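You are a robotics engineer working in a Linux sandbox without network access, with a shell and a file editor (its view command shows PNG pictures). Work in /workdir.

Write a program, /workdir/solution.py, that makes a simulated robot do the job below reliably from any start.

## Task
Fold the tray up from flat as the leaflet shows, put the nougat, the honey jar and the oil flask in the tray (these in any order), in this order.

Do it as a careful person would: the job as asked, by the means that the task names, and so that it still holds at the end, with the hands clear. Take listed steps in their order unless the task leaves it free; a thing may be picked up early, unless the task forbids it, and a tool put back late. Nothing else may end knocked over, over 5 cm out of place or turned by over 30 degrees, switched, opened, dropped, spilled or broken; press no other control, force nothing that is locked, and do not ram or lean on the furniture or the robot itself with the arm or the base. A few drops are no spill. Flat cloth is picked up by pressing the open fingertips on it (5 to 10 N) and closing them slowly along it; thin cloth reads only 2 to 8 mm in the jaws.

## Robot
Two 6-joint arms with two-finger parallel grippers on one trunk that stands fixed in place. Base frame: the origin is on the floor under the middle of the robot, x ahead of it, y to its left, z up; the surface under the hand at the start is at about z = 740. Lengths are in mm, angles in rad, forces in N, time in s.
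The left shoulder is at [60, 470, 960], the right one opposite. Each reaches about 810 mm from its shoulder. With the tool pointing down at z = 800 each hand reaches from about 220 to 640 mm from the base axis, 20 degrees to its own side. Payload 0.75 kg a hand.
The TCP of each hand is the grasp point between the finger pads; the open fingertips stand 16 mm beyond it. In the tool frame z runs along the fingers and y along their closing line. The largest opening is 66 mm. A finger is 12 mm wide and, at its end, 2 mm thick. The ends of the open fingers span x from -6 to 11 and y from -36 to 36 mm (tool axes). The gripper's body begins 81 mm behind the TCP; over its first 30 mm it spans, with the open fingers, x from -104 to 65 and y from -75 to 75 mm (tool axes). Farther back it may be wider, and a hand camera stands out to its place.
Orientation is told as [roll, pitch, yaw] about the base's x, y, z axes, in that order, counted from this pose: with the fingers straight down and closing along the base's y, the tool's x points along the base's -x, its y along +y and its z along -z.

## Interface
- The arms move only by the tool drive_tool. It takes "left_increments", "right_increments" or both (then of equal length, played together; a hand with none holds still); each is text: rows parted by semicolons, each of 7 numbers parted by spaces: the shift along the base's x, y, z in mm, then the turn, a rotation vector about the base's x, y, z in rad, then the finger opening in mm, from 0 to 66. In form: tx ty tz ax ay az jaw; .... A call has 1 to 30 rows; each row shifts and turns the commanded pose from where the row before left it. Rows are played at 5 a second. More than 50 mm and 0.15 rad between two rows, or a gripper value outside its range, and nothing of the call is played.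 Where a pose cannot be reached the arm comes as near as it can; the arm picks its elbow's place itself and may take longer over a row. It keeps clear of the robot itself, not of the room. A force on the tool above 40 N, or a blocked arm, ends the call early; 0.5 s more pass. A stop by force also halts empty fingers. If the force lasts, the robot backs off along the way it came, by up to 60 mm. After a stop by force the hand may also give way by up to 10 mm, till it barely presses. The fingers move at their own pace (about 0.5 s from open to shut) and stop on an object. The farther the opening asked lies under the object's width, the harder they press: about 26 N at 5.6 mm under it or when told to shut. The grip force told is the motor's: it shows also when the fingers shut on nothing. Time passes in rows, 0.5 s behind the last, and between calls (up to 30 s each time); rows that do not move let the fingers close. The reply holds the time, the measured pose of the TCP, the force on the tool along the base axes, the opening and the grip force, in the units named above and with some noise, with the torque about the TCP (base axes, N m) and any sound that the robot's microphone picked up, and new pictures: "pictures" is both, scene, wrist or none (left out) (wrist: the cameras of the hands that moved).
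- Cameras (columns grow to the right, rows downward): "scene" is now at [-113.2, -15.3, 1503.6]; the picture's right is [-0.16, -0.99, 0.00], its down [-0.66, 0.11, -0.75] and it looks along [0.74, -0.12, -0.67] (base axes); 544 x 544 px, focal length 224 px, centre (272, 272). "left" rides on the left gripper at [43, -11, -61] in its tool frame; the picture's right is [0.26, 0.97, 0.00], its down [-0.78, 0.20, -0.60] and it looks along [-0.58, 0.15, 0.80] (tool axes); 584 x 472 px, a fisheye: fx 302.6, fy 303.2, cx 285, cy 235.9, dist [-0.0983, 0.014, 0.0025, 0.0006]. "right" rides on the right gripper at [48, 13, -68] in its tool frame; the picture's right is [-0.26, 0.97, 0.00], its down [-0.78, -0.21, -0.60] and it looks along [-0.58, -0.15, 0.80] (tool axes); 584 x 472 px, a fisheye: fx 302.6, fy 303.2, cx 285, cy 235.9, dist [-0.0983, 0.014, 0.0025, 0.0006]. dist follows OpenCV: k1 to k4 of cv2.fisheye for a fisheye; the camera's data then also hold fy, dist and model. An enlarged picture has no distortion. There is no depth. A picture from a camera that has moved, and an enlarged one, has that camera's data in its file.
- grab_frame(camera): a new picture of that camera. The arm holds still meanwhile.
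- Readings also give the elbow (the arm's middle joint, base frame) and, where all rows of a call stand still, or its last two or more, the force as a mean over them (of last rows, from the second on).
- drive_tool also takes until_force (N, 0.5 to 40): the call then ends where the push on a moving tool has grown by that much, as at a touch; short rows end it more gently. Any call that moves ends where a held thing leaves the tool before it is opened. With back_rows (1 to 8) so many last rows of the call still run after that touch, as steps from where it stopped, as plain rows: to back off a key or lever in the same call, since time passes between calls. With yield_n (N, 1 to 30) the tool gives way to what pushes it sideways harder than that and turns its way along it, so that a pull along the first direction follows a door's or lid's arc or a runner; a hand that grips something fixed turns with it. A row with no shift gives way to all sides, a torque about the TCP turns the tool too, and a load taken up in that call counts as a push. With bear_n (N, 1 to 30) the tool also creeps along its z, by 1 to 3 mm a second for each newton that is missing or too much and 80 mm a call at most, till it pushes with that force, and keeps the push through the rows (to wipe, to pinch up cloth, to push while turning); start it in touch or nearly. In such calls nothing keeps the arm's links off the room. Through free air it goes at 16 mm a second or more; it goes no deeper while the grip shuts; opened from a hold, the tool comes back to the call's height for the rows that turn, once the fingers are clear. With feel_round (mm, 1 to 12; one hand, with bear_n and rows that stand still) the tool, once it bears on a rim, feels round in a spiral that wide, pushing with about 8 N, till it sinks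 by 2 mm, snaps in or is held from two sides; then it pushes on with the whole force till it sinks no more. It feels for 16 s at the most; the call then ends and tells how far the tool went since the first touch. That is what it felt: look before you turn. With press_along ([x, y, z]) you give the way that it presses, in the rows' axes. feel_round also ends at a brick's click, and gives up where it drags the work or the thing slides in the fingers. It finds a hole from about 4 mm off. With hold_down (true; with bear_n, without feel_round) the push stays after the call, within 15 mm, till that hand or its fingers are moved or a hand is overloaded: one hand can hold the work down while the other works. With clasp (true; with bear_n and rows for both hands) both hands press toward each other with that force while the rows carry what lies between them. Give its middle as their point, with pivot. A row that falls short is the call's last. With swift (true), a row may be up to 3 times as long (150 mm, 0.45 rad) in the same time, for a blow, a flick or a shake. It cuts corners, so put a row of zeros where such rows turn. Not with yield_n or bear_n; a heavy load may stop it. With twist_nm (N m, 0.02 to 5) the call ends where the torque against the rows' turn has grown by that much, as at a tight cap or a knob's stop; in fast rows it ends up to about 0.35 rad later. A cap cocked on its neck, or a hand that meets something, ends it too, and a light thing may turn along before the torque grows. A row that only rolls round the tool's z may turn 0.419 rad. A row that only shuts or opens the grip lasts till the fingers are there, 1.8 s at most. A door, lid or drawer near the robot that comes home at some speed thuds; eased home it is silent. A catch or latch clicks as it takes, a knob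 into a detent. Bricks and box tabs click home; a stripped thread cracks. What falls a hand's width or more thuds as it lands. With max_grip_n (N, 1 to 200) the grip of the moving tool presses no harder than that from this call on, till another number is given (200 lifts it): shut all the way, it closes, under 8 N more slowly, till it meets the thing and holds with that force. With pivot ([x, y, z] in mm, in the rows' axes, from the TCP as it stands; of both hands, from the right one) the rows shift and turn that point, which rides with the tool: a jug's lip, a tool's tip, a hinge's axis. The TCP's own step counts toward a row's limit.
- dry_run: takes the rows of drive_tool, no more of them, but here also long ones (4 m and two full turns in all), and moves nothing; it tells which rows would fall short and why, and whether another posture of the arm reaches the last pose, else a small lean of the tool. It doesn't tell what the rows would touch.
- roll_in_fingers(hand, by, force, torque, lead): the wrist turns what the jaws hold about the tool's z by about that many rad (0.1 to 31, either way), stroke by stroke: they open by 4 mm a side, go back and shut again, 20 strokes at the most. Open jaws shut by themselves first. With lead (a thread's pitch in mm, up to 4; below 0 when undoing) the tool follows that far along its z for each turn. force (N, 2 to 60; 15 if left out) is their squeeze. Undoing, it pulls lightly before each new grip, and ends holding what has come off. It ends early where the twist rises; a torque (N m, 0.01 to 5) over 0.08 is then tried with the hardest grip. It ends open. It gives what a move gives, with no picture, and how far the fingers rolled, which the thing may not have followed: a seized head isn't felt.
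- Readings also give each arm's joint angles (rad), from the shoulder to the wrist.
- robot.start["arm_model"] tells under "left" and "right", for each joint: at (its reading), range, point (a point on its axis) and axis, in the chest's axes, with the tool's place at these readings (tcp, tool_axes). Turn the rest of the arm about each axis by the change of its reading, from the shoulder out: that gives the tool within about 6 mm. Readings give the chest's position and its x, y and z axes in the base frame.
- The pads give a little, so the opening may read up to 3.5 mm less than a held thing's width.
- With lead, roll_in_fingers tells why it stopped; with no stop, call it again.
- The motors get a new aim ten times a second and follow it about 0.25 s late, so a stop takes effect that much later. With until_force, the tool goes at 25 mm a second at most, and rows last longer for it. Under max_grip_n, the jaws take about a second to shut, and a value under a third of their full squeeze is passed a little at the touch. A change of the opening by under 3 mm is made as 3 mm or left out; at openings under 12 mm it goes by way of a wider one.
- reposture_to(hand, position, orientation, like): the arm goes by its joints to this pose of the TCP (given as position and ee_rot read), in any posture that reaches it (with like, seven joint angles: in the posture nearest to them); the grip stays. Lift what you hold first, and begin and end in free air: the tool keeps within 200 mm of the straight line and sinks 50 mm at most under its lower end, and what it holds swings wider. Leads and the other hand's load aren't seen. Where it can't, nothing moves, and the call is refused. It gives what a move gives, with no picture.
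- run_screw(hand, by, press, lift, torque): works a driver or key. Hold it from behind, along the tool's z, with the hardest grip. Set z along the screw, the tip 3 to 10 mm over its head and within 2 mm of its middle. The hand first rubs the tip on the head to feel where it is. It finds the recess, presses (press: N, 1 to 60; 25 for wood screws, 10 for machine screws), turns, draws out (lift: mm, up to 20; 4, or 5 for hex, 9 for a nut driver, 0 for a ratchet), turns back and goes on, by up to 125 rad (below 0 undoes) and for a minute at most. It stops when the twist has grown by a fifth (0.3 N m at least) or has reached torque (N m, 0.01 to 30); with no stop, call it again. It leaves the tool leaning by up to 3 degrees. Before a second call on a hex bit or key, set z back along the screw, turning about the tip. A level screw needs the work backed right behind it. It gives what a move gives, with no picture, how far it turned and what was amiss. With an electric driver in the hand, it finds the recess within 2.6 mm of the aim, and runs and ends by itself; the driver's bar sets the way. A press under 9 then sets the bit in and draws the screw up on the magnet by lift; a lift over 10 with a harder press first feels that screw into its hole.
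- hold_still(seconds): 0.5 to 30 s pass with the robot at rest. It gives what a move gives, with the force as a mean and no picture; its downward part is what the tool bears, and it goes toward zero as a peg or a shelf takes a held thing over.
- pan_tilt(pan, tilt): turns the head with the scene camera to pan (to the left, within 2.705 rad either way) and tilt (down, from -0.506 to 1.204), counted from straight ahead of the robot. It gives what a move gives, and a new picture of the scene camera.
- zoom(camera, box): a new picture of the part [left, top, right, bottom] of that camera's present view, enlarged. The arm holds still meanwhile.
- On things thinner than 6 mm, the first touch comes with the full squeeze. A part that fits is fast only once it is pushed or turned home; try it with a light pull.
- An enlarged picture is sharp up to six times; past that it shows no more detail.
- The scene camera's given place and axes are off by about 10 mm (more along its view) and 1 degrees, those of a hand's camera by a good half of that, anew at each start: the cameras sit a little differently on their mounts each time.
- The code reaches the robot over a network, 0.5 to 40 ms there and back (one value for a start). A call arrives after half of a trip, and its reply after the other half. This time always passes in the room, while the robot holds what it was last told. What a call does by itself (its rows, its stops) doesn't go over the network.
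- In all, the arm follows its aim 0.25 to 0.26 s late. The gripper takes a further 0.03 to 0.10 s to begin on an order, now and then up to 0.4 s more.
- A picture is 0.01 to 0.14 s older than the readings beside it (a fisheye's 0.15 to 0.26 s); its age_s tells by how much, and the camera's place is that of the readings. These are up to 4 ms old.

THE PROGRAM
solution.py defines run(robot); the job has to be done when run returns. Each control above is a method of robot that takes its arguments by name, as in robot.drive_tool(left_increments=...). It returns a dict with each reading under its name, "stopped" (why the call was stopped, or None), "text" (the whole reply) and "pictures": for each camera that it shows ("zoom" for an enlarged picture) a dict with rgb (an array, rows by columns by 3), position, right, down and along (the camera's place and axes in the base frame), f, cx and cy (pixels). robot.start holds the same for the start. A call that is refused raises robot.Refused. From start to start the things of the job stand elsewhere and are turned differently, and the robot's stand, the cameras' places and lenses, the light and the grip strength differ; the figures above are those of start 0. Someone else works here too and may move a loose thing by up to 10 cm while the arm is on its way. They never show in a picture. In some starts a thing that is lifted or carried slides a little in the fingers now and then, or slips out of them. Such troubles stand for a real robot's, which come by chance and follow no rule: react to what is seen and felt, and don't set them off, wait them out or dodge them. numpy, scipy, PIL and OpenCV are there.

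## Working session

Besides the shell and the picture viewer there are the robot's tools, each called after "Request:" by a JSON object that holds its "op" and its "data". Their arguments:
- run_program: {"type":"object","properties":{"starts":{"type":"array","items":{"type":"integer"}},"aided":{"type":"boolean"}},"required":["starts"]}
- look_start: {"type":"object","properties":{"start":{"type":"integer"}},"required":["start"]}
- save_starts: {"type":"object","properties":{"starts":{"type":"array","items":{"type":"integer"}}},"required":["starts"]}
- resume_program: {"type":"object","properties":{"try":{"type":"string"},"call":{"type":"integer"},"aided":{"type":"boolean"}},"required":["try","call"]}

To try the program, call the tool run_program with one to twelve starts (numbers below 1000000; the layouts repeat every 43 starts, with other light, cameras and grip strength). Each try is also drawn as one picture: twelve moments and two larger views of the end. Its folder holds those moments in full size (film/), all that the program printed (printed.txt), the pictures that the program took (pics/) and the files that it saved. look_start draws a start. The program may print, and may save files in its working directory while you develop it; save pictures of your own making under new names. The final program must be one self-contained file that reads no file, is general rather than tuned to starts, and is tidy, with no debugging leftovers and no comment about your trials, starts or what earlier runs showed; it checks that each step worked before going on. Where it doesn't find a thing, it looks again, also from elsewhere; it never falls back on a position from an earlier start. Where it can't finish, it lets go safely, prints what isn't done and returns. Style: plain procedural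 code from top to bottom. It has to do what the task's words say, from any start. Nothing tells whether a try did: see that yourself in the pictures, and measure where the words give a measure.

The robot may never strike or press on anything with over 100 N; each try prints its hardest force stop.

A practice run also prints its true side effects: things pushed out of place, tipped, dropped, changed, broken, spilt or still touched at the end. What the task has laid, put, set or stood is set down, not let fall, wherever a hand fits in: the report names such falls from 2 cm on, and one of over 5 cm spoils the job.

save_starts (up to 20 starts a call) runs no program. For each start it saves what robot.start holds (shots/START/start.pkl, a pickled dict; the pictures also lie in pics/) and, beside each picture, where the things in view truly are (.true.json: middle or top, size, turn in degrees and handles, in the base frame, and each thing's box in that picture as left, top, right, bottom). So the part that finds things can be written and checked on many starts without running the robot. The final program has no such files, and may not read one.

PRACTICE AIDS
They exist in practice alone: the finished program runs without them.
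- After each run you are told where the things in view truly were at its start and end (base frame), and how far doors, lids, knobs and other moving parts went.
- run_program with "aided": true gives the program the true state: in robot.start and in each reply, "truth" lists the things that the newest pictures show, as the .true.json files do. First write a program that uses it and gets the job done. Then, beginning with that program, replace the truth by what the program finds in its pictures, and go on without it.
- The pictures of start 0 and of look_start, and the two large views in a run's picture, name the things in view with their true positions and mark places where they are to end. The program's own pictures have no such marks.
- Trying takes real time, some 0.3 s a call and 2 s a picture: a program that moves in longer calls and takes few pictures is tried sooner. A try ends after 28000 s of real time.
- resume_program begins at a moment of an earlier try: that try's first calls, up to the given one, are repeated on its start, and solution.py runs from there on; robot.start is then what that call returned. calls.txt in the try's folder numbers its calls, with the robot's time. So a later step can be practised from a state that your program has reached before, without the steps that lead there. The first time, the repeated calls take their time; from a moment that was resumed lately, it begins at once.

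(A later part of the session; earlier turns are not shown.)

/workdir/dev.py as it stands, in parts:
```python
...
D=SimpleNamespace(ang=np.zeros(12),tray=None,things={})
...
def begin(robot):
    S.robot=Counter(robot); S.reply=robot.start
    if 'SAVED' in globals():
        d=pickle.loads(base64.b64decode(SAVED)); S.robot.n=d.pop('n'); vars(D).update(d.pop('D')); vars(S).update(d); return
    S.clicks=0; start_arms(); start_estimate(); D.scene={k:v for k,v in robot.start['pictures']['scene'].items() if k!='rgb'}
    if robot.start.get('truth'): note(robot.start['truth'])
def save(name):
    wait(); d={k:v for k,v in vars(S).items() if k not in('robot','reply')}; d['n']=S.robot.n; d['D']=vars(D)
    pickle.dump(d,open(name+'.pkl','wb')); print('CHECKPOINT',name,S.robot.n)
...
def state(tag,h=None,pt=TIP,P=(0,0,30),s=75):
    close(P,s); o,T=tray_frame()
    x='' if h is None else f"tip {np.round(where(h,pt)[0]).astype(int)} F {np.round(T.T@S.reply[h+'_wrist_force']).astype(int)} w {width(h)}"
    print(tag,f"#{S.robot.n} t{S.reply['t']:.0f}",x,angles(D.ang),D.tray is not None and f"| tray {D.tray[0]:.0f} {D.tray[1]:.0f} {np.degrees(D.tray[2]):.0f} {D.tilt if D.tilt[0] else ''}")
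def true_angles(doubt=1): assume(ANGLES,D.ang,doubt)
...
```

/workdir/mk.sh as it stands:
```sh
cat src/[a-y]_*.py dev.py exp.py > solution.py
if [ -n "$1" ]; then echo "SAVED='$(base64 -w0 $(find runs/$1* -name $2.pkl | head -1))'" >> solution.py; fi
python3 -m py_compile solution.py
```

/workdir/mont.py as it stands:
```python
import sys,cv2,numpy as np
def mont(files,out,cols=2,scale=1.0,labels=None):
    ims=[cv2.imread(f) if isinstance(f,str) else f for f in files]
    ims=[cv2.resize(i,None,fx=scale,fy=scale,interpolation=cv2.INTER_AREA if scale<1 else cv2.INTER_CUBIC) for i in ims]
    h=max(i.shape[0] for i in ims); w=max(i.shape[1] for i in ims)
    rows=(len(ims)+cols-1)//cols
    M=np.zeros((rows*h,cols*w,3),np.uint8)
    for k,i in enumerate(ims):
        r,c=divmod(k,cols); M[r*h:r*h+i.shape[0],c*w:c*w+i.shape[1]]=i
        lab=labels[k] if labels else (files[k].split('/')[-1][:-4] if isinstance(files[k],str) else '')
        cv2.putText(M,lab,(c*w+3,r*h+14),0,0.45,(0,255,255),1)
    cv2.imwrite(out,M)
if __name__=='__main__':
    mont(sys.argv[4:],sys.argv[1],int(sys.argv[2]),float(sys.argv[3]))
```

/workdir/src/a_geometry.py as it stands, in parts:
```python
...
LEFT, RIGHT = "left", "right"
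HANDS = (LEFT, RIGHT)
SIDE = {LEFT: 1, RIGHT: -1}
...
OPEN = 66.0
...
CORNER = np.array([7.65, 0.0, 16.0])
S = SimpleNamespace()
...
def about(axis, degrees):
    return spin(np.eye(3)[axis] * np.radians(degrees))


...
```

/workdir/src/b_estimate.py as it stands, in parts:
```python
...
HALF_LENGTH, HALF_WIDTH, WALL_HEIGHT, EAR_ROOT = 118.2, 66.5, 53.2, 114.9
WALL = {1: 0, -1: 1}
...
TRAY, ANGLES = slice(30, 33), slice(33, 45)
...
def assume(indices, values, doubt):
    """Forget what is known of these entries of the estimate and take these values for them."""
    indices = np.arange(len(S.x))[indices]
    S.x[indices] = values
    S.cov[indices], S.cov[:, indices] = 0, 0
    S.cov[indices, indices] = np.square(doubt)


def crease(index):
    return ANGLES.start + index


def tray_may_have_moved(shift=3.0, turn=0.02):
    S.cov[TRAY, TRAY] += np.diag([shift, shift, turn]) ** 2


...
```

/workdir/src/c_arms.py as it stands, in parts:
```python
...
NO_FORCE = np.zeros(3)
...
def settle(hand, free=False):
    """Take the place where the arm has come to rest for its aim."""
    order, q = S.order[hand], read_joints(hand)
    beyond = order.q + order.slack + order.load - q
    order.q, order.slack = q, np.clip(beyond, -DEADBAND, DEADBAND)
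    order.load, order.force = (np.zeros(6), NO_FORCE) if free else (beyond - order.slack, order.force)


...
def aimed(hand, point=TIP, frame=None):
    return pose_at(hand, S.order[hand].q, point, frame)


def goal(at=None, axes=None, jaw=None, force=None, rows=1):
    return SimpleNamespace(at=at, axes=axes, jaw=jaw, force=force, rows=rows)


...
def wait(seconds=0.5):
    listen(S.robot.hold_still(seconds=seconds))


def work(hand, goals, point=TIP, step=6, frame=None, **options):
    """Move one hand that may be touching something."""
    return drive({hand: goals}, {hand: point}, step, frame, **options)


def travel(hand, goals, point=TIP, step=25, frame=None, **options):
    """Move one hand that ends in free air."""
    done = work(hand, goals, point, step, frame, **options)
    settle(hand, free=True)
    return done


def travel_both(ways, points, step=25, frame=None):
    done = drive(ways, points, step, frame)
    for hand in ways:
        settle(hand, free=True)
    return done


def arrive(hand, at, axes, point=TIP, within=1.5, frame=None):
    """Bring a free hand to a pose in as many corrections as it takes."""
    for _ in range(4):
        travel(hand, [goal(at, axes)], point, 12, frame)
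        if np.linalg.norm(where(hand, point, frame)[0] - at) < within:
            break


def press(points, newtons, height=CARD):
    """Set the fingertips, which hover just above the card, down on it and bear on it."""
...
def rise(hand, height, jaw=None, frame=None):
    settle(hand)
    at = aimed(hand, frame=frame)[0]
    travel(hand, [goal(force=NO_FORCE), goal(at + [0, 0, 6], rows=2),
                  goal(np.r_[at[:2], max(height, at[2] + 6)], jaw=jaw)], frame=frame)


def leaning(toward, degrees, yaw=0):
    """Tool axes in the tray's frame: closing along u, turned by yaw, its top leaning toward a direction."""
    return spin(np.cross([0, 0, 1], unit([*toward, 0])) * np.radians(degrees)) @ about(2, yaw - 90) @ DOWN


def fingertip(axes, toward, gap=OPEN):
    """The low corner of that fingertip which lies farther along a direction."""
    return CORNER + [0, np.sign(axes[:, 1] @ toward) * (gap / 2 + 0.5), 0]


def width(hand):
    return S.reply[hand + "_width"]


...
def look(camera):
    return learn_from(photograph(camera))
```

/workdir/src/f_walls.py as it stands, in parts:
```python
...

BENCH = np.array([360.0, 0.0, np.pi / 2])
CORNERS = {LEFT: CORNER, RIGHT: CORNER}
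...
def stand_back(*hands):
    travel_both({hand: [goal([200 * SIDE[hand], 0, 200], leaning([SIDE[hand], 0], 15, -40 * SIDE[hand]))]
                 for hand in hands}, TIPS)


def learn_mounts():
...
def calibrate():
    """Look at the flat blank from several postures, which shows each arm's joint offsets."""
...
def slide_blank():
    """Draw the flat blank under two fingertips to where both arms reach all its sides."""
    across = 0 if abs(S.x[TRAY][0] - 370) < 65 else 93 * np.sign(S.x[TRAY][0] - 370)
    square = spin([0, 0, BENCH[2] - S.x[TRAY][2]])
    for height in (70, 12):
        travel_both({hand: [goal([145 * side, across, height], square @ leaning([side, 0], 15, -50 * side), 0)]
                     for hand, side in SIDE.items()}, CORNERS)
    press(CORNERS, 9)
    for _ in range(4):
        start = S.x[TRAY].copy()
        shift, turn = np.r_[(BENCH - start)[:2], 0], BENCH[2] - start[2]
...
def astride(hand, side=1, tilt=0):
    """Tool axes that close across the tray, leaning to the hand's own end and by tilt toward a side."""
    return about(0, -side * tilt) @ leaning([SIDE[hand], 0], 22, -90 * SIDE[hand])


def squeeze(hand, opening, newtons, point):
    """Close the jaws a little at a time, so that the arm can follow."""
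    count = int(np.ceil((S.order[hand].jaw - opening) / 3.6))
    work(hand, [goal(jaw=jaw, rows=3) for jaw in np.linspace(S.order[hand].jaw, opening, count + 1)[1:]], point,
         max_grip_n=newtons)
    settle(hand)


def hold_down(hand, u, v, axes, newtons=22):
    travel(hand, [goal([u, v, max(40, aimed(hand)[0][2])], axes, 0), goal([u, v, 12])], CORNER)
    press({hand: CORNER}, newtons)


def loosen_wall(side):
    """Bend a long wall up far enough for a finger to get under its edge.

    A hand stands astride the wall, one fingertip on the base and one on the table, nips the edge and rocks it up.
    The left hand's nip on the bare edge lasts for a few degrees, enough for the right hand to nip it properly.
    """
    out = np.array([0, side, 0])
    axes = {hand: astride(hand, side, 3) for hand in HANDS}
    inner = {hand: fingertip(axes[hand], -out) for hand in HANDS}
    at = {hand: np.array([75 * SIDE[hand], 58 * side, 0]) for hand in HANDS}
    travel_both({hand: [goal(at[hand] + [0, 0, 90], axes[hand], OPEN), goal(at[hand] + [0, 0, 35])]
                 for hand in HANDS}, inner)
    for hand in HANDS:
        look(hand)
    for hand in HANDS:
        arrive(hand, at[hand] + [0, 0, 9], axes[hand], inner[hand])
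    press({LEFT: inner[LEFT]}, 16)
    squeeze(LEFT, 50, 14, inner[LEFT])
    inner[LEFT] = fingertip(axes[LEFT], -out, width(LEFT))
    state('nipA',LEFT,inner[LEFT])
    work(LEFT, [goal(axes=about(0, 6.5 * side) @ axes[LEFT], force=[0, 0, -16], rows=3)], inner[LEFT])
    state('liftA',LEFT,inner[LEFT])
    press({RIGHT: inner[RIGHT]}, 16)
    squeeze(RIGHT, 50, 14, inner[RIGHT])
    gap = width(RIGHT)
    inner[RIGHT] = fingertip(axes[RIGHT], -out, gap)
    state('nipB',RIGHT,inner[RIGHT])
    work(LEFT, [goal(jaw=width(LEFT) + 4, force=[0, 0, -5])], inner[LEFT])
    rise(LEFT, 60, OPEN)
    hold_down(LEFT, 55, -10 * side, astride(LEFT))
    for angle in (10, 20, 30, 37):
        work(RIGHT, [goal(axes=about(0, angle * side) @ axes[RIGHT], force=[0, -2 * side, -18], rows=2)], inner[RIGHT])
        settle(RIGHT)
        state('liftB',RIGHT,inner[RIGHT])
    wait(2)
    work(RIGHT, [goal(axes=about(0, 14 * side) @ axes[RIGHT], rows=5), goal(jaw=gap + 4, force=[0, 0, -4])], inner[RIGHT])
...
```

Request:
{"op": "resume_program", "data": {"try": "030_start14", "call": 64, "aided": true}}

```text
start 14: the program ran to its end; ended at 154 s after 85 calls; force stops 1, the hardest at 44 N; side effects: none; picture: runs/031_start14/film.png
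truly, at the start (base frame, mm): tray middle [375.0, 17.0, 741.0], turned -72.0 degrees; nougat middle [591.0, 193.0, 756.0], turned -134.0 degrees; tray inside top [379.0, 18.0, 743.0], turned -72.0 degrees; honey jar middle [378.0, 412.0, 772.0], turned -175.0 degrees; oil flask middle [362.0, -396.0, 803.0], turned -42.0 degrees; tray front wall middle [287.0, -12.0, 741.0], turned to 0.0 degrees (shut 90.0, open 0.0); tray right front ear middle [333.0, -149.0, 741.0], turned to 0.0 degrees (shut 90.0, open 0.0); tray left wall top middle [321.0, 183.0, 741.0], turned to 0.0 degrees (shut 90.0, open 0.0); tray left inner wall middle [312.0, 211.0, 741.0], turned to 0.0 degrees (shut 90.0, open 0.0); tray left outer wall middle [330.0, 155.0, 741.0], turned to 0.0 degrees (shut 90.0, open 0.0); tray left front ear middle [243.0, 126.0, 741.0], turned to 0.0 degrees (shut 90.0, open 0.0); tray right outer wall middle [421.0, -121.0, 741.0], turned to 0.0 degrees (shut 90.0, open 0.0); tray right wall top middle [430.0, -149.0, 741.0], turned to 0.0 degrees (shut 90.0, open 0.0); tray left back ear middle [418.0, 183.0, 741.0], turned to 0.0 degrees (shut 90.0, open 0.0); tray right inner wall middle [439.0, -177.0, 741.0], turned to 0.0 degrees (shut 90.0, open 0.0); tray right back ear middle [508.0, -92.0, 741.0], turned to 0.0 degrees (shut 90.0, open 0.0)
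truly, at the end (base frame, mm): tray middle [378.0, 8.0, 741.0], turned -89.0 degrees; nougat middle [591.0, 193.0, 756.0], turned -134.0 degrees; tray inside top [382.0, 8.0, 743.0], turned -89.0 degrees; honey jar middle [378.0, 412.0, 772.0], turned -175.0 degrees; oil flask middle [362.0, -396.0, 803.0], turned -42.0 degrees; tray back wall middle [471.0, 11.0, 743.0], turned to 4.1 degrees (shut 90.0, open 0.0); tray right back ear middle [473.0, -134.0, 744.0], turned to 1.2 degrees (shut 90.0, open 0.0); tray right outer wall middle [382.0, -137.0, 742.0], turned to 0.1 degrees (shut 90.0, open 0.0); tray left back ear middle [466.0, 155.0, 743.0], turned to 0.1 degrees (shut 90.0, open 0.0); tray right wall top middle [383.0, -167.0, 742.0], turned to 0.1 degrees (shut 90.0, open 0.0); tray front wall middle [285.0, 6.0, 742.0], turned to 0.0 degrees (shut 90.0, open 0.0); tray left outer wall middle [374.0, 153.0, 742.0], turned to 0.0 degrees (shut 90.0, open 0.0); tray right inner wall middle [383.0, -196.0, 742.0], turned to -0.0 degrees (shut 90.0, open 0.0); tray left inner wall middle [373.0, 212.0, 742.0], turned to -0.0 degrees (shut 90.0, open 0.0); tray left wall top middle [373.0, 183.0, 742.0], turned to 0.2 degrees (shut 90.0, open 0.0); tray right front ear middle [290.0, -139.0, 742.0], turned to 0.0 degrees (shut 90.0, open 0.0)
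truly, parts that move: tray front wall turns from 90 (shut) to 0 (open) degrees: 0 at the start, 0 to 0 on the way, 0 at the end; tray right front ear turns from 90 (shut) to 0 (open) degrees: 0 at the start, 0 to 0 on the way, 0 at the end; tray left wall top turns from 90 (shut) to 0 (open) degrees: 0 at the start, 0 to 0.2 on the way, 0.2 at the end; tray left inner wall turns from 90 (shut) to 0 (open) degrees: 0 at the start, 0 to 0 on the way, -0 at the end; tray left outer wall turns from 90 (shut) to 0 (open) degrees: 0 at the start, 0 to 0 on the way, 0 at the end; tray left front ear turns from 90 (shut) to 0 (open) degrees: 0 at the start, 0 to 0 on the way, 0 at the end; tray right outer wall turns from 90 (shut) to 0 (open) degrees: 0 at the start, 0 to 0.1 on the way, 0.1 at the end; tray right wall top turns from 90 (shut) to 0 (open) degrees: 0 at the start, 0 to 0.1 on the way, 0.1 at the end
9   3] F [ 3 -3 19] w 60.3  | tray 364 3 92 
   g 9.7 59.72859096908821
 5 #79 t82 tip [-29 -59   3] F [ 4 -4 21] w 60.1 F=5 | tray 364 3 92 
   g 10.2
 10 #81 t83 tip [-29 -59   3] F [ 5 -6 20] w 59.9 F=11 | tray 364 3 92 
   g 9.3
 15 #83 t85 tip [-30 -55   2] F [ 2 -1 23] w 52.0  | tray 365 3 92 
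   g 0.0
after #86 t88   | tray 368 5 93 
nip 10 26 18 1 #97 t103 tip [-29 -59   3] F [ 10 -12  19] w 60.8  | tray 369 4 93 
   g 17.5 61.366933421233774
 5 #99 t104 tip [-29 -58   3] F [ 11 -12  20] w 60.8 F=5 | tray 369 4 93 
   g 16.0
 10 #101 t105 tip [-30 -58   3] F [  9 -10  20] w 60.5 F=11 | tray 369 4 92 
   g 15.4
 15 #103 t106 tip [-30 -58   3] F [ 7 -8 22] w 60.2 F=16 | tray 369 4 92 
   g 14.3
 25 #105 t108 tip [-30 -55   1] F [ 4 -3 24] w 53.4  | tray 369 4 92 
   g 0.0
after #108 t112   | tray 372 7 92 
  LIMIT 109 nip right [1, 2]
  LIMIT 112 nip right [1, 2]
  # 113 right hand out of reach, approached as far as the arm can: row 1 (row 1: joint 2 at its end (1 is at the shoulder); short by 11.0 mm and 0.0 rad)
  LIMIT 113 nip right [1]
  # 114 right hand out of reach, approached as far as the arm can: row 1 (row 1: joint 2 at its end (1 is at the shoulder); short by 10.0 mm and 0.0 rad)
  LIMIT 114 nip right [1]
  # 115 right hand out of reach, approached as far as the arm can: row 1 (row 1: joint 2 at its end (1 is at the shoulder); short by 9.0 mm and 0.0 rad)
  LIMIT 115 nip right [1]
  # 116 right hand out of reach, approached as far as the arm can: row 3 (row 3: joint 2 at its end (1 is at the shoulder); short by 8.0 mm and 0.017 rad)
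  # 117 stopped stopped in row 2 (right hand): the force on the tool passed its limit at 44 N (the reading
nip 0 26 18 2 #120 t124 tip [-42 -46   4] F [ 11 -10   1] w 66.0  | tray 373 7 93 
   g 0.1 75.20345633700299
 5 #122 t125 tip [-42 -46   3] F [11 -9  0] w 66.0  | tray 373 7 93 
   g 0.2
  LIMIT 123 nip right [1]
after #125 t128   | tray 373 7 93 
nip 10 28 24 2 #136 t143 tip [-28 -59   2] F [ 10 -11  24] w 60.8  | tray 374 7 93 
   g 17.5 61.016634334767424
 5 #138 t144 tip [-29 -58   2] F [ 10 -11  22] w 60.7 F=6 | tray 374 7 93 
   g 17.5
 10 #140 t146 tip [-29 -58   2] F [ 6 -6 20] w 60.5 F=12 | tray 374 7 92 
   g 16.4
 15 #142 t147 tip [-29 -58   2] F [ 9 -9 25] w 60.1 F=17 | tray 374 7 92 
   g 14.7
 25 #144 t148 tip [-30 -55   1] F [ 7 -5 24] w 52.6 F=5 | tray 374 7 92 
   g 0.0
 35 #146 t149 tip [-30 -55   0] F [ 8 -5 21] w 52.0 F=5 | tray 374 7 92 
   g 0.1
after #149 t154  F=4 | tray 378 8 91
```

```bash
cd /workdir; ls runs/031_start14/pics | tail -12; python3 mont.py tmp/m.png 3 0.7 $(ls runs/031_start14/pics/*zoom*.png | tail -7 | head -6)
```

```text
160_zoom.json
160_zoom.png
162_zoom.json
162_zoom.png
164_zoom.json
164_zoom.png
166_zoom.json
166_zoom.png
168_zoom.json
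168_zoom.png
172_zoom.json
172_zoom.png
```

View /workdir/tmp/m.png

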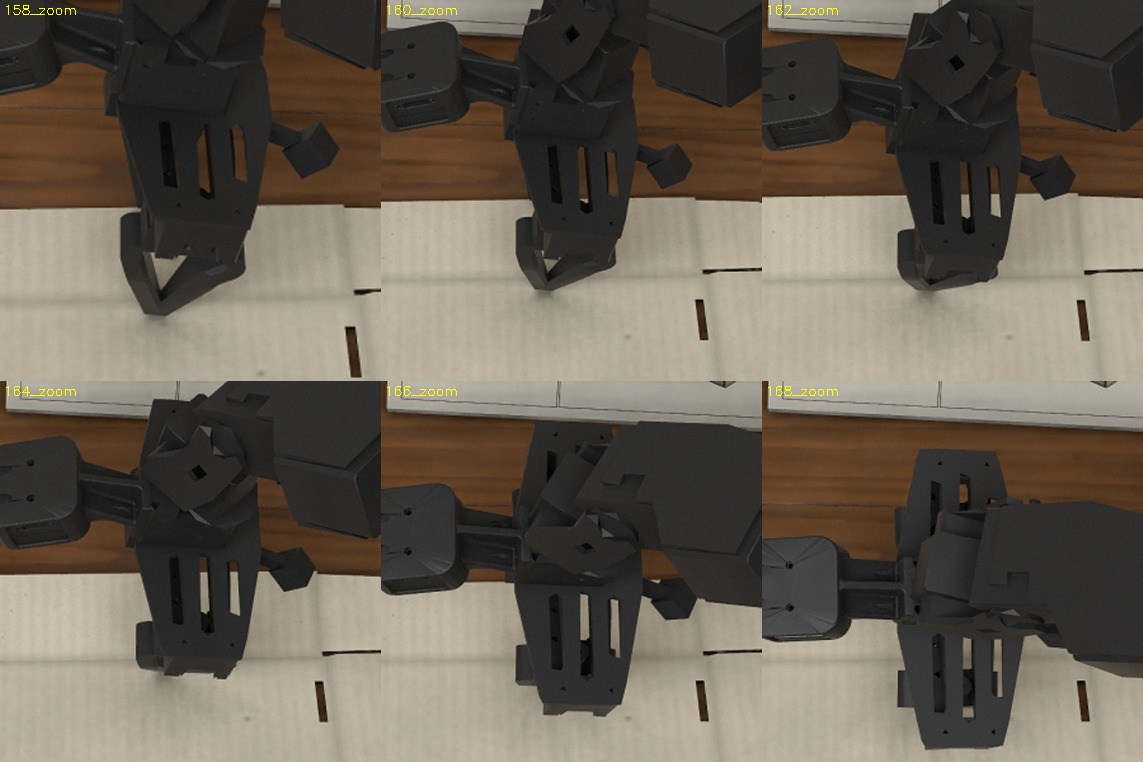

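```bash
cd /workdir; cat > exp.py <<'EOF'
def nip(hand,side,u,lean,N,G,bias,tilt=3,angles=(10,15,19,23,28,35),under=11,v0=59):
    out=np.array([0,side,0]); A=about(0,-side*tilt)@leaning([SIDE[hand],0],lean,-90*SIDE[hand])
    pin=fingertip(A,-out); at=np.array([u,v0*side,0.])
    travel(hand,[goal(at+[0,0,60],A,66),goal(at+[0,0,35])],pin); look(hand); arrive(hand,at+[0,0,9],A,pin)
    press({hand:pin},N); settle(hand); p=aimed(hand,pin)[0]
    gap=119.7-abs(p[1])-1
    work(hand,[goal(p-out*(66-gap)/2,jaw=gap-1,rows=3),goal(rows=2)],pin,max_grip_n=G)
    work(hand,[goal(p-out*((66-gap)/2+bias),jaw=gap-under,rows=3),goal(rows=3)],pin,max_grip_n=G)
    pin=fingertip(A,-out,width(hand)); state(f'nip {lean} {N} {G} {bias}',hand,pin,[u,119*side,5],20); print('   g',S.reply[hand+'_gripper_force'],gap)
    for a in angles:
        work(hand,[goal(axes=about(0,a*side)@A,rows=1)],pin); state(f' {a} g{S.reply[hand+"_gripper_force"]}',hand,pin,[u,110*side,15],25)
        if S.reply[hand+'_gripper_force']<2: break
    ok=D.ang[WALL[side]]>25
    settle(hand); work(hand,[goal(axes=about(0,(16 if ok else a)*side)@A,rows=3),goal(jaw=width(hand)+5,force=[0,0,-4])],pin); rise(hand,60,66); tray_may_have_moved()
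    state('after')
    return ok
def run(robot):
    begin(robot); stand_back(L)
    for lean,N,G,b in((16,26,22,2),(16,26,22,2),(16,26,22,2)):
        if nip(R,-1,-50,lean,N,G,b): break
    for lean,N,G,b in((10,22,16,3),(10,22,16,3),(10,22,16,3)):
        if nip(R,1,-50,lean,N,G,b): break
EOF
sh mk.sh 030_start14 cal
```

```text
(no output)
```

Request:
{"op": "resume_program", "data": {"try": "030_start14", "call": 64, "aided": true}}

```text
start 14: the program ran to its end; ended at 162 s after 104 calls; force stops 0; side effects: none; picture: runs/032_start14/film.png
truly, at the start (base frame, mm): tray middle [375.0, 17.0, 741.0], turned -72.0 degrees; nougat middle [591.0, 193.0, 756.0], turned -134.0 degrees; tray inside top [379.0, 18.0, 743.0], turned -72.0 degrees; honey jar middle [378.0, 412.0, 772.0], turned -175.0 degrees; oil flask middle [362.0, -396.0, 803.0], turned -42.0 degrees; tray front wall middle [287.0, -12.0, 741.0], turned to 0.0 degrees (shut 90.0, open 0.0); tray right front ear middle [333.0, -149.0, 741.0], turned to 0.0 degrees (shut 90.0, open 0.0); tray left wall top middle [321.0, 183.0, 741.0], turned to 0.0 degrees (shut 90.0, open 0.0); tray left inner wall middle [312.0, 211.0, 741.0], turned to 0.0 degrees (shut 90.0, open 0.0); tray left outer wall middle [330.0, 155.0, 741.0], turned to 0.0 degrees (shut 90.0, open 0.0); tray left front ear middle [243.0, 126.0, 741.0], turned to 0.0 degrees (shut 90.0, open 0.0); tray right outer wall middle [421.0, -121.0, 741.0], turned to 0.0 degrees (shut 90.0, open 0.0); tray right wall top middle [430.0, -149.0, 741.0], turned to 0.0 degrees (shut 90.0, open 0.0); tray left back ear middle [418.0, 183.0, 741.0], turned to 0.0 degrees (shut 90.0, open 0.0); tray right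 inner wall middle [439.0, -177.0, 741.0], turned to 0.0 degrees (shut 90.0, open 0.0); tray right back ear middle [508.0, -92.0, 741.0], turned to 0.0 degrees (shut 90.0, open 0.0)
truly, at the end (base frame, mm): tray middle [351.0, -1.0, 741.0], turned -91.0 degrees; nougat middle [591.0, 193.0, 756.0], turned -134.0 degrees; tray inside top [355.0, -1.0, 743.0], turned -91.0 degrees; honey jar middle [378.0, 412.0, 772.0], turned -175.0 degrees; oil flask middle [362.0, -396.0, 803.0], turned -42.0 degrees; tray right front ear middle [257.0, -144.0, 742.0], turned to 0.1 degrees (shut 90.0, open 0.0); tray front wall middle [258.0, 0.0, 742.0], turned to 0.0 degrees (shut 90.0, open 0.0); tray right outer wall middle [349.0, -146.0, 742.0], turned to 0.2 degrees (shut 90.0, open 0.0); tray right wall top middle [348.0, -176.0, 742.0], turned to 0.1 degrees (shut 90.0, open 0.0); tray right inner wall middle [348.0, -206.0, 742.0], turned to -0.0 degrees (shut 90.0, open 0.0); tray right back ear middle [441.0, -147.0, 742.0], turned to 0.1 degrees (shut 90.0, open 0.0); tray back wall middle [444.0, -3.0, 742.0], turned to 0.8 degrees (shut 90.0, open 0.0); tray left inner wall middle [354.0, 203.0, 742.0], turned to -0.0 degrees (shut 90.0, open 0.0); tray left wall top middle [354.0, 173.0, 742.0], turned to 0.2 degrees (shut 90.0, open 0.0); tray left outer wall middle [353.0, 144.0, 742.0], turned to 0.2 degrees (shut 90.0, open 0.0); tray left front ear middle [261.0, 144.0, 742.0], turned to 0.2 degrees (shut 90.0, open 0.0)
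truly, parts that move: tray front wall turns from 90 (shut) to 0 (open) degrees: 0 at the start, 0 to 0 on the way, 0 at the end; tray right front ear turns from 90 (shut) to 0 (open) degrees: 0 at the start, 0 to 0.1 on the way, 0.1 at the end; tray left wall top turns from 90 (shut) to 0 (open) degrees: 0 at the start, 0 to 0.2 on the way, 0.2 at the end; tray left inner wall turns from 90 (shut) to 0 (open) degrees: 0 at the start, 0 to 0 on the way, -0 at the end; tray left outer wall turns from 90 (shut) to 0 (open) degrees: 0 at the start, 0 to 0.3 on the way, 0.2 at the end; tray left front ear turns from 90 (shut) to 0 (open) degrees: 0 at the start, 0 to 0.2 on the way, 0.2 at the end; tray right outer wall turns from 90 (shut) to 0 (open) degrees: 0 at the start, 0 to 0.4 on the way, 0.2 at the end; tray right wall top turns from 90 (shut) to 0 (open) degrees: 0 at the start, 0 to 0.1 on the way, 0.1 at the end
 would meet the robot's body; short by 10.0 mm and 0.017 rad)
  # 124 right hand out of reach, approached as far as the arm can: row 1 (row 1: the arm would meet the robot's body; short by 9.0 mm and 0.017 rad)
  # 125 right hand out of reach, approached as far as the arm can: row 1 (row 1: the arm would meet the robot's body; short by 4.0 mm and 0.0 rad)
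nip 10 22 16 3 #129 t128 tip [-82  76   8] F [-4  1  0] w 42.6  | tray 351 -1 89 
   g 0.0 53.111103380122344
 10 g0.1 #131 t129 tip [-82  74  10] F [-4  3  2] w 42.6  | tray 351 -1 89 
after #134 t132   | tray 351 -1 89 
  # 138 right hand out of reach, approached as far as the arm can: row 4 (row 4: the arm would meet the robot's body; short by 5.0 mm and 0.0 rad)
  # 139 right hand out of reach, approached as far as the arm can: row 1 (row 1: the arm would meet the robot's body; short by 6.0 mm and 0.017 rad)
  # 140 right hand out of reach, approached as far as the arm can: row 1 (row 1: the arm would meet the robot's body; short by 6.0 mm and 0.017 rad)
  # 141 right hand out of reach, approached as far as the arm can: row 1 (row 1: the arm would meet the robot's body; short by 7.0 mm and 0.017 rad)
  # 142 right hand out of reach, approached as far as the arm can: row 1 (row 1: the arm would meet the robot's body; short by 4.0 mm and 0.0 rad)
nip 10 22 16 3 #146 t143 tip [-75  76   8] F [1 0 1] w 42.0  | tray 351 -1 89 
   g 0.1 53.15023629665808
 10 g0.1 #148 t144 tip [-74  74  10] F [-4  3  2] w 42.0  | tray 351 -1 89 
after #151 t147   | tray 351 -1 89 
  # 155 right hand out of reach, approached as far as the arm can: row 4 (row 4: the arm would meet the robot's body; short by 10.0 mm and 0.0 rad)
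  # 156 right hand out of reach, approached as far as the arm can: row 1 (row 1: the arm would meet the robot's body; short by 8.0 mm and 0.0 rad)
  # 157 right hand out of reach, approached as far as the arm can: row 1 (row 1: the arm would meet the robot's body; short by 8.0 mm and 0.017 rad)
  # 158 right hand out of reach, approached as far as the arm can: row 1 (row 1: the arm would meet the robot's body; short by 8.0 mm and 0.017 rad)
  # 159 right hand out of reach, approached as far as the arm can: row 1 (row 1: the arm would meet the robot's body; short by 5.0 mm and 0.0 rad)
nip 10 22 16 3 #163 t158 tip [-80  73   9] F [-1  1  0] w 43.3  | tray 351 -1 89 
   g 0.1 54.05120371021992
 10 g0.0 #165 t159 tip [-79  71  13] F [-5  2  2] w 43.3  | tray 351 -1 89 
after #168 t162   | tray 351 -1 89
```

```bash
cd /workdir; cat runs/032*/printed.txt | cut -c1-150 | head -30
```

```text
nip 16 26 22 2 #77 t76 tip [-51 -67   3] F [ 7 -9 18] w 49.7  | tray 363 2 92 
   g 10.6 57.19885958003125
 10 g0.0 #79 t76 tip [-53 -65   3] F [ 4 -6 21] w 44.9  | tray 361 1 92 
after #82 t80   | tray 358 0 91 
nip 16 26 22 2 #91 t94 tip [-50 -61   3] F [ 11 -11  21] w 57.9  | tray 359 0 91 
   g 20.1 58.51974236132156
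 10 g19.8 #93 t95 tip [-50 -61   3] F [  9 -12  22] w 57.5 F=10 | tray 359 0 91 
 15 g18.8 #95 t95 tip [-50 -60   3] F [  9 -10  21] w 57.2 F=16 | tray 359 0 91 
 19 g0.0 #97 t97 tip [-52 -58   2] F [ 8 -7 21] w 46.5  | tray 358 0 91 
after #100 t100   | tray 355 -1 91 
nip 16 26 22 2 #110 t110 tip [-51 -67   3] F [ 6 -6 20] w 51.0  | tray 356 -1 90 
   g 10.6 58.29655770088237
 10 g9.2 #112 t111 tip [-53 -66   3] F [ 7 -7 20] w 50.2 F=9 | tray 354 -2 90 
 15 g0.1 #114 t112 tip [-53 -64   2] F [ 4 -5 22] w 45.9  | tray 354 -2 90 (1, 743.0)
after #117 t116   | tray 351 -1 89 
  # 121 right hand out of reach, approached as far as the arm can: row 3 (row 3: the arm would meet the robot's body; short by 13.0 mm and 0.0 rad)
  # 122 right hand out of reach, approached as far as the arm can: row 1 (row 1: the arm would meet the robot's body; short by 9.0 mm and 0.017 rad)
  # 123 right hand out of reach, approached as far as the arm can: row 1 (row 1: the arm would meet the robot's body; short by 10.0 mm and 0.017 rad)
  # 124 right hand out of reach, approached as far as the arm can: row 1 (row 1: the arm would meet the robot's body; short by 9.0 mm and 0.017 rad)
  # 125 right hand out of reach, approached as far as the arm can: row 1 (row 1: the arm would meet the robot's body; short by 4.0 mm and 0.0 rad)
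nip 10 22 16 3 #129 t128 tip [-82  76   8] F [-4  1  0] w 42.6  | tray 351 -1 89 
   g 0.0 53.111103380122344
 10 g0.1 #131 t129 tip [-82  74  10] F [-4  3  2] w 42.6  | tray 351 -1 89 
after #134 t132   | tray 351 -1 89 
  # 138 right hand out of reach, approached as far as the arm can: row 4 (row 4: the arm would meet the robot's body; short by 5.0 mm and 0.0 rad)
  # 139 right hand out of reach, approached as far as the arm can: row 1 (row 1: the arm would meet the robot's body; short by 6.0 mm and 0.017 rad)
  # 140 right hand out of reach, approached as far as the arm can: row 1 (row 1: the arm would meet the robot's body; short by 6.0 mm and 0.017 rad)
  # 141 right hand out of reach, approached as far as the arm can: row 1 (row 1: the arm would meet the robot's body; short by 7.0 mm and 0.017 rad)
  # 142 right hand out of reach, approached as far as the arm can: row 1 (row 1: the arm would meet the robot's body; short by 4.0 mm and 0.0 rad)
nip 10 22 16 3 #146 t143 tip [-75  76   8] F [1 0 1] w 42.0  | tray 351 -1 89 
```

```bash
cd /workdir; python3 - <<'EOF'
s=open('src/f_walls.py').read()
i=s.index('def squeeze(')
s=s[:i].replace('BENCH = np.array([360.0','BENCH = np.array([388.0').replace("abs(S.x[TRAY][0] - 370) < 65 else 93 * np.sign(S.x[TRAY][0] - 370)","abs(S.x[TRAY][0] - BENCH[0]) < 65 else 93 * np.sign(S.x[TRAY][0] - BENCH[0])")+'''def hold_down(hand, u, v, axes, newtons=22):
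    travel(hand, [goal([u, v, max(40, aimed(hand)[0][2])], axes, 0), goal([u, v, 12])], CORNER)
    press({hand: CORNER}, newtons)


def nip(hand, out, axes):
    """Bear on the base with the inner fingertip and, with that one at rest, close the outer one on the wall's edge."""
    inner = fingertip(axes, -out)
    press({hand: inner}, 24)
    settle(hand)
    at = aimed(hand, inner)[0]
    gap = HALF_WIDTH + WALL_HEIGHT - at @ out - 1
    work(hand, [goal(at - out * (OPEN - gap) / 2, jaw=gap - 1, rows=3), goal(rows=2),
                goal(at - out * ((OPEN - gap) / 2 + 1.5), jaw=gap - 7, rows=3), goal(rows=3)], inner, max_grip_n=15)
    return S.reply[hand + "_gripper_force"] > 6


def let_go(hand, height=60):
    """Stop pressing before the jaws open, or they would drag the card along."""
    settle(hand)
    work(hand, [goal(force=[0, 0, -2], rows=2), goal(jaw=width(hand) + 4, force=NO_FORCE, rows=2)])
    rise(hand, height, OPEN)


def behind_edge(angle, radius, depth=10):
    """Where a fingertip holds a flap at this angle, with depth of it below the edge: outward and up from the crease."""
    turn, slope = np.radians(angle), np.radians(max(angle, 85))
    edge = radius * np.array([np.cos(turn), np.sin(turn)]) + 1.5 * np.array([np.sin(turn), 1 - np.cos(turn)])
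    return edge - depth * np.array([np.cos(slope), np.sin(slope)])


def raise_wall(side):
    """Bend a long wall up from flat and well past upright, so that it stays.

    The left hand's nip on the bare edge lasts for ten degrees. That lets the right hand's outer finger get below the
    edge; it then takes the wall round while the left hand holds the base.
    """
    out = np.array([0, side, 0])
    axes = {hand: astride(hand, side, 3) for hand in HANDS}
    inner = {hand: fingertip(axes[hand], -out) for hand in HANDS}
    at = {hand: np.array([75 * SIDE[hand], 57.5 * side, 0]) for hand in HANDS}
    travel_both({hand: [goal(at[hand] + [0, 0, 90], axes[hand], OPEN), goal(at[hand] + [0, 0, 35])]
                 for hand in HANDS}, inner)
    for hand in HANDS:
        look(hand)
    for hand in HANDS:
        arrive(hand, at[hand] + [0, 0, 9], axes[hand], inner[hand])
    nip(LEFT, out, axes[LEFT])
    work(LEFT, [goal(axes=about(0, 9 * side) @ axes[LEFT], rows=3)], fingertip(axes[LEFT], -out, width(LEFT)))
    state('liftA g%.0f'%S.reply['left_gripper_force'],LEFT,fingertip(axes[LEFT], -out, width(LEFT)))
    nip(RIGHT, out, axes[RIGHT])
    let_go(LEFT)
    hold_down(LEFT, 40, -10 * side, astride(LEFT))
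    settle(RIGHT)
    outer = fingertip(axes[RIGHT], out, width(RIGHT))
    state('nipB g%.0f'%S.reply['right_gripper_force'],RIGHT,outer)
    start = aimed(RIGHT, outer)[0]

    def on_arc(angle, pushing=1):
        reach, up = behind_edge(angle, WALL_HEIGHT)
        force = [0, -side * np.interp(angle, [10, 45, 128], [11, 7, 4]), np.interp(angle, [10, 45, 128], [4, 2, -3])]
        return goal([start[0], side * (HALF_WIDTH + reach), up], force=pushing * np.array(force))

    work(RIGHT, [goal(force=on_arc(10).force, rows=2)] + [on_arc(angle) for angle in np.linspace(16, 128, 15)], outer, 12)
    wait(6)
    state('top',RIGHT,outer)
    travel(RIGHT, [on_arc(angle, 0) for angle in np.linspace(128, 60, 6)], outer, 12)
    rise(RIGHT, 90)
    state('back',RIGHT,outer)
'''
open('src/f_walls.py','w').write(s)
EOF
cat > exp.py <<'EOF'
def run(robot):
    begin(robot)
    assume(TRAY,D.tray+[5,-5,.02],[15,15,.03])
    learn_mounts(); slide_blank(); state('slid'); calibrate(); print(S.x[TRAY]-D.tray); save('cal')
    for side in(1,-1):
        raise_wall(side); rise(L,90); true_angles(); tray_may_have_moved()
    save('walls')
EOF
sh mk.sh
```

```text
(no output)
```

Request:
{"op": "run_program", "data": {"starts": [14,6,28], "aided": true}}

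```text
start 14: the program ran to its end; ended at 161 s after 125 calls; force stops 2, the hardest at 40 N; side effects: none; picture: runs/033_start14/film.png
truly, at the start (base frame, mm): tray middle [375.0, 17.0, 741.0], turned -72.0 degrees; nougat middle [591.0, 193.0, 756.0], turned -134.0 degrees; tray inside top [379.0, 18.0, 743.0], turned -72.0 degrees; honey jar middle [378.0, 412.0, 772.0], turned -175.0 degrees; oil flask middle [362.0, -396.0, 803.0], turned -42.0 degrees; tray front wall middle [287.0, -12.0, 741.0], turned to 0.0 degrees (shut 90.0, open 0.0); tray right front ear middle [333.0, -149.0, 741.0], turned to 0.0 degrees (shut 90.0, open 0.0); tray left wall top middle [321.0, 183.0, 741.0], turned to 0.0 degrees (shut 90.0, open 0.0); tray left inner wall middle [312.0, 211.0, 741.0], turned to 0.0 degrees (shut 90.0, open 0.0); tray left outer wall middle [330.0, 155.0, 741.0], turned to 0.0 degrees (shut 90.0, open 0.0); tray left front ear middle [243.0, 126.0, 741.0], turned to 0.0 degrees (shut 90.0, open 0.0); tray right outer wall middle [421.0, -121.0, 741.0], turned to 0.0 degrees (shut 90.0, open 0.0); tray right wall top middle [430.0, -149.0, 741.0], turned to 0.0 degrees (shut 90.0, open 0.0); tray left back ear middle [418.0, 183.0, 741.0], turned to 0.0 degrees (shut 90.0, open 0.0); tray right inner wall middle [439.0, -177.0, 741.0], turned to 0.0 degrees (shut 90.0, open 0.0); tray right back ear middle [508.0, -92.0, 741.0], turned to 0.0 degrees (shut 90.0, open 0.0)
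truly, at the end (base frame, mm): tray middle [375.0, 4.0, 742.0], turned -89.0 degrees; nougat middle [591.0, 193.0, 756.0], turned -134.0 degrees; tray inside top [379.0, 4.0, 743.0], turned -89.0 degrees; honey jar middle [378.0, 412.0, 772.0], turned -175.0 degrees; oil flask middle [362.0, -396.0, 803.0], turned -42.0 degrees; tray back wall middle [468.0, 5.0, 742.0], turned to 0.3 degrees (shut 90.0, open 0.0); tray right back ear middle [469.0, -139.0, 742.0], turned to 0.0 degrees (shut 90.0, open 0.0); tray right outer wall middle [377.0, -141.0, 742.0], turned to -0.0 degrees (shut 90.0, open 0.0); tray right wall top middle [377.0, -171.0, 742.0], turned to 0.1 degrees (shut 90.0, open 0.0); tray front wall middle [282.0, 3.0, 742.0], turned to 0.5 degrees (shut 90.0, open 0.0); tray left outer wall middle [373.0, 149.0, 742.0], turned to 0.4 degrees (shut 90.0, open 0.0); tray right inner wall middle [378.0, -200.0, 742.0], turned to -0.0 degrees (shut 90.0, open 0.0); tray left back ear middle [464.0, 150.0, 742.0], turned to 0.1 degrees (shut 90.0, open 0.0); tray left wall top middle [372.0, 179.0, 742.0], turned to 0.2 degrees (shut 90.0, open 0.0); tray left front ear middle [281.0, 147.0, 742.0], turned to 0.0 degrees (shut 90.0, open 0.0); tray right front ear middle [285.0, -142.0, 742.0], turned to -0.0 degrees (shut 90.0, open 0.0)
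truly, parts that move: tray front wall turns from 90 (shut) to 0 (open) degrees: 0 at the start, 0 to 1 on the way, 0.5 at the end; tray right front ear turns from 90 (shut) to 0 (open) degrees: 0 at the start, 0 to 0 on the way, -0 at the end; tray left wall top turns from 90 (shut) to 0 (open) degrees: 0 at the start, 0 to 0.2 on the way, 0.2 at the end; tray left inner wall turns from 90 (shut) to 0 (open) degrees: 0 at the start, 0 to 0 on the way, -0 at the end; tray left outer wall turns from 90 (shut) to 0 (open) degrees: 0 at the start, 0 to 0.7 on the way, 0.4 at the end; tray left front ear turns from 90 (shut) to 0 (open) degrees: 0 at the start, 0 to 0 on the way, 0 at the end; tray right outer wall turns from 90 (shut) to 0 (open) degrees: 0 at the start, 0 to 0.1 on the way, -0 at the end; tray right wall top turns from 90 (shut) to 0 (open) degrees: 0 at the start, 0 to 0.1 on the way, 0.1 at the end
slid #28 t28   | tray 387 1 93 
[-3.4 -2.8 -0. ]
CHECKPOINT cal 59
liftA g0 #74 t78 tip [76 62  3] F [ 0  1 19] w 54.3  | tray 386 1 93 
nipB g15 #83 t95 tip [-76 121   1] F [-7  5 31] w 60.8  | tray 386 1 92 
  # 84 stopped stopped in row 4 (left hand): the force on the tool passed its limit at 40 N (the readings
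top #86 t103 tip [-76 120   2] F [ 2 -1  0] w 55.0  | tray 393 3 96 
back #89 t108 tip [-79  97  85] F [ 0  1 -4] w 55.0  | tray 393 3 96 
liftA g0 #108 t128 tip [ 80 -60   3] F [-4 -5 15] w 52.9  | tray 390 5 97 
nipB g11 #117 t146 tip [ -75 -117    1] F [ 7 -9 15] w 58.0  | tray 389 5 97 
  # 118 stopped stopped in row 3 (left hand): the force on the tool passed its limit at 40 N (the readings
top #120 t153 tip [ -76 -116    4] F [-3  5  1] w 54.3  | tray 387 5 95 
back #123 t158 tip [-75 -95  80] F [ 1  0 -4] w 54.3  | tray 375 4 91 
CHECKPOINT walls 125

start 6: the program ran to its end; ended at 161 s after 126 calls; force stops 1, the hardest at 46 N; side effects: none; picture: runs/033_start6/film.png
truly, at the start (base frame, mm): tray middle [332.0, -6.0, 741.0], turned -112.0 degrees; nougat middle [577.0, 190.0, 756.0], turned -21.0 degrees; tray inside top [336.0, -7.0, 743.0], turned -112.0 degrees; honey jar middle [469.0, 453.0, 772.0], turned -178.0 degrees; oil flask middle [419.0, -311.0, 803.0], turned -144.0 degrees; tray right back ear middle [365.0, -174.0, 741.0], turned to 0.0 degrees (shut 90.0, open 0.0); tray right outer wall middle [279.0, -141.0, 741.0], turned to 0.0 degrees (shut 90.0, open 0.0); tray back wall middle [419.0, -40.0, 741.0], turned to 0.0 degrees (shut 90.0, open 0.0); tray right wall top middle [268.0, -169.0, 741.0], turned to 0.0 degrees (shut 90.0, open 0.0); tray right inner wall middle [257.0, -196.0, 741.0], turned to 0.0 degrees (shut 90.0, open 0.0); tray left front ear middle [300.0, 162.0, 741.0], turned to 0.0 degrees (shut 90.0, open 0.0); tray left outer wall middle [386.0, 129.0, 741.0], turned to 0.0 degrees (shut 90.0, open 0.0); tray left wall top middle [397.0, 157.0, 741.0], turned to 0.0 degrees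 (shut 90.0, open 0.0); tray right front ear middle [194.0, -107.0, 741.0], turned to 0.0 degrees (shut 90.0, open 0.0); tray left inner wall middle [407.0, 184.0, 741.0], turned to 0.0 degrees (shut 90.0, open 0.0); tray front wall middle [246.0, 28.0, 741.0], turned to 0.0 degrees (shut 90.0, open 0.0)
truly, at the end (base frame, mm): tray middle [384.0, 11.0, 741.0], turned -92.0 degrees; nougat middle [577.0, 190.0, 756.0], turned -21.0 degrees; tray inside top [388.0, 11.0, 743.0], turned -92.0 degrees; honey jar middle [469.0, 453.0, 772.0], turned -178.0 degrees; oil flask middle [419.0, -311.0, 803.0], turned -144.0 degrees; tray right back ear middle [470.0, -137.0, 742.0], turned to 0.0 degrees (shut 90.0, open 0.0); tray back wall middle [477.0, 8.0, 742.0], turned to 0.4 degrees (shut 90.0, open 0.0); tray front wall middle [290.0, 14.0, 742.0], turned to 0.6 degrees (shut 90.0, open 0.0); tray right outer wall middle [378.0, -134.0, 742.0], turned to 0.0 degrees (shut 90.0, open 0.0); tray left outer wall middle [389.0, 156.0, 742.0], turned to 0.2 degrees (shut 90.0, open 0.0); tray right wall top middle [377.0, -164.0, 742.0], turned to 0.3 degrees (shut 90.0, open 0.0); tray left front ear middle [297.0, 159.0, 742.0], turned to 0.0 degrees (shut 90.0, open 0.0); tray left wall top middle [390.0, 186.0, 742.0], turned to 0.2 degrees (shut 90.0, open 0.0); tray left back ear middle [480.0, 152.0, 742.0], turned to 0.1 degrees (shut 90.0, open 0.0); tray right inner wall middle [376.0, -193.0, 742.0], turned to -0.0 degrees (shut 90.0, open 0.0); tray left inner wall middle [391.0, 215.0, 742.0], turned to -0.0 degrees (shut 90.0, open 0.0)
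truly, parts that move: tray right back ear turns from 90 (shut) to 0 (open) degrees: 0 at the start, 0 to 0 on the way, 0 at the end; tray right outer wall turns from 90 (shut) to 0 (open) degrees: 0 at the start, 0 to 0.1 on the way, 0 at the end; tray back wall turns from 90 (shut) to 0 (open) degrees: 0 at the start, 0 to 1.4 on the way, 0.4 at the end; tray right wall top turns from 90 (shut) to 0 (open) degrees: 0 at the start, 0 to 0.3 on the way, 0.3 at the end; tray right inner wall turns from 90 (shut) to 0 (open) degrees: 0 at the start, 0 to 0 on the way, -0 at the end; tray left front ear turns from 90 (shut) to 0 (open) degrees: 0 at the start, 0 to 0 on the way, 0 at the end; tray left outer wall turns from 90 (shut) to 0 (open) degrees: 0 at the start, 0 to 0.2 on the way, 0.2 at the end; tray left wall top turns from 90 (shut) to 0 (open) degrees: 0 at the start, 0 to 0.2 on the way, 0.2 at the end
slid #33 t33   | tray 387 6 87 
[-1.6  2.1  0. ]
CHECKPOINT cal 64
liftA g16 #77 t82 tip [75 62  2] F [ 4  6 28] w 58.0 N=10 | tray 385 6 87 
  # 80 stopped stopped in row 2 (right hand): the force on the tool passed its limit at 46 N (the reading
nipB g0 #86 t93 tip [-78 125   1] F [ 1 -1  0] w 65.2  | tray 388 5 86 
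top #89 t104 tip [-84  34  32] F [-3  2  2] w 52.8  | tray 393 7 89 
back #92 t107 tip [-77  96  89] F [ 1  0 -5] w 52.8  | tray 393 7 89 
liftA g0 #109 t126 tip [ 79 -60   3] F [-4 -8 14] w 53.2  | tray 389 11 90 
nipB g14 #118 t144 tip [ -74 -119    1] F [ 6 -7 16] w 58.4  | tray 389 11 90 
top #121 t154 tip [-71 -29  28] F [ 6 -5 -3] w 53.6  | tray 384 10 88 
back #124 t158 tip [-72 -97  84] F [ 1  0 -3] w 53.6  | tray 384 10 88 
CHECKPOINT walls 126

start 28: the program ran to its end; ended at 159 s after 113 calls; force stops 1, the hardest at 43 N; side effects: none; picture: runs/033_start28/film.png
truly, at the start (base frame, mm): tray middle [329.0, 79.0, 741.0], turned -91.0 degrees; nougat middle [564.0, 247.0, 756.0], turned 10.0 degrees; tray inside top [333.0, 79.0, 743.0], turned -91.0 degrees; honey jar middle [412.0, 411.0, 772.0], turned 133.0 degrees; oil flask middle [317.0, -404.0, 803.0], turned 87.0 degrees; tray right outer wall middle [327.0, -66.0, 741.0], turned to 0.0 degrees (shut 90.0, open 0.0); tray right wall top middle [327.0, -96.0, 741.0], turned to 0.0 degrees (shut 90.0, open 0.0); tray left outer wall middle [330.0, 224.0, 741.0], turned to 0.0 degrees (shut 90.0, open 0.0); tray right inner wall middle [326.0, -125.0, 741.0], turned to 0.0 degrees (shut 90.0, open 0.0); tray left wall top middle [330.0, 254.0, 741.0], turned to 0.0 degrees (shut 90.0, open 0.0); tray left back ear middle [422.0, 222.0, 741.0], turned to 0.0 degrees (shut 90.0, open 0.0); tray right back ear middle [419.0, -66.0, 741.0], turned to 0.0 degrees (shut 90.0, open 0.0); tray left inner wall middle [331.0, 283.0, 741.0], turned to 0.0 degrees (shut 90.0, open 0.0); tray right front ear middle [235.0, -65.0, 741.0], turned to 0.0 degrees (shut 90.0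, open 0.0); tray left front ear middle [238.0, 224.0, 741.0], turned to 0.0 degrees (shut 90.0, open 0.0); tray back wall middle [422.0, 78.0, 741.0], turned to 0.0 degrees (shut 90.0, open 0.0)
truly, at the end (base frame, mm): tray middle [376.0, 10.0, 741.0], turned -92.0 degrees; nougat middle [564.0, 247.0, 756.0], turned 10.0 degrees; tray inside top [380.0, 10.0, 743.0], turned -92.0 degrees; honey jar middle [412.0, 411.0, 772.0], turned 133.0 degrees; oil flask middle [317.0, -404.0, 803.0], turned 87.0 degrees; tray right back ear middle [463.0, -137.0, 742.0], turned to 0.0 degrees (shut 90.0, open 0.0); tray back wall middle [469.0, 7.0, 742.0], turned to 0.5 degrees (shut 90.0, open 0.0); tray front wall middle [283.0, 13.0, 742.0], turned to 1.0 degrees (shut 90.0, open 0.0); tray right outer wall middle [371.0, -135.0, 742.0], turned to 0.1 degrees (shut 90.0, open 0.0); tray left outer wall middle [380.0, 155.0, 742.0], turned to 0.2 degrees (shut 90.0, open 0.0); tray right wall top middle [370.0, -164.0, 742.0], turned to 0.1 degrees (shut 90.0, open 0.0); tray left wall top middle [381.0, 185.0, 742.0], turned to 0.2 degrees (shut 90.0, open 0.0); tray left front ear middle [289.0, 158.0, 742.0], turned to 0.0 degrees (shut 90.0, open 0.0); tray left back ear middle [472.0, 152.0, 742.0], turned to 0.0 degrees (shut 90.0, open 0.0); tray right inner wall middle [369.0, -194.0, 742.0], turned to 0.0 degrees (shut 90.0, open 0.0); tray left inner wall middle [382.0, 214.0, 742.0], turned to -0.0 degrees (shut 90.0, open 0.0)
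truly, parts that move: tray right outer wall turns from 90 (shut) to 0 (open) degrees: 0 at the start, 0 to 0.2 on the way, 0.1 at the end; tray right wall top turns from 90 (shut) to 0 (open) degrees: 0 at the start, 0 to 0.1 on the way, 0.1 at the end; tray left outer wall turns from 90 (shut) to 0 (open) degrees: 0 at the start, 0 to 0.2 on the way, 0.2 at the end; tray right inner wall turns from 90 (shut) to 0 (open) degrees: 0 at the start, 0 to 0 on the way, 0 at the end; tray left wall top turns from 90 (shut) to 0 (open) degrees: 0 at the start, 0 to 0.2 on the way, 0.2 at the end; tray left back ear turns from 90 (shut) to 0 (open) degrees: 0 at the start, 0 to 0 on the way, 0 at the end; tray right back ear turns from 90 (shut) to 0 (open) degrees: 0 at the start, 0 to 0 on the way, 0 at the end; tray left inner wall turns from 90 (shut) to 0 (open) degrees: 0 at the start, 0 to 0 on the way, -0 at the end
slid #18 t22   | tray 384 6 89 
[ 3.8 -2.1 -0. ]
CHECKPOINT cal 49
liftA g14 #62 t70 tip [76 59  3] F [ 3  5 26] w 60.7 N=10 | tray 382 6 89 
  # 66 stopped stopped in row 4 (right hand): the force on the tool passed its limit at 43 N (the reading
nipB g0 #71 t87 tip [-74 121   0] F [-1  0  1] w 59.9  | tray 383 6 89 
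top #74 t97 tip [-61  21  59] F [-3  4  0] w 54.8  | tray 384 7 89 
back #77 t101 tip [-52  81  94] F [ 0  0 -3] w 54.8  | tray 384 7 89 
liftA g0 #96 t125 tip [ 78 -60   3] F [-5 -6 16] w 52.2  | tray 382 9 90 
nipB g12 #105 t142 tip [ -78 -117    1] F [ 7 -9 16] w 55.9  | tray 381 9 90 
top #108 t153 tip [-76 -27  30] F [ 4 -4 -3] w 51.8  | tray 377 9 88 
back #111 t156 tip [-81 -94  81] F [ 1 -1 -3] w 51.8  | tray 377 9 88 
CHECKPOINT walls 113
```

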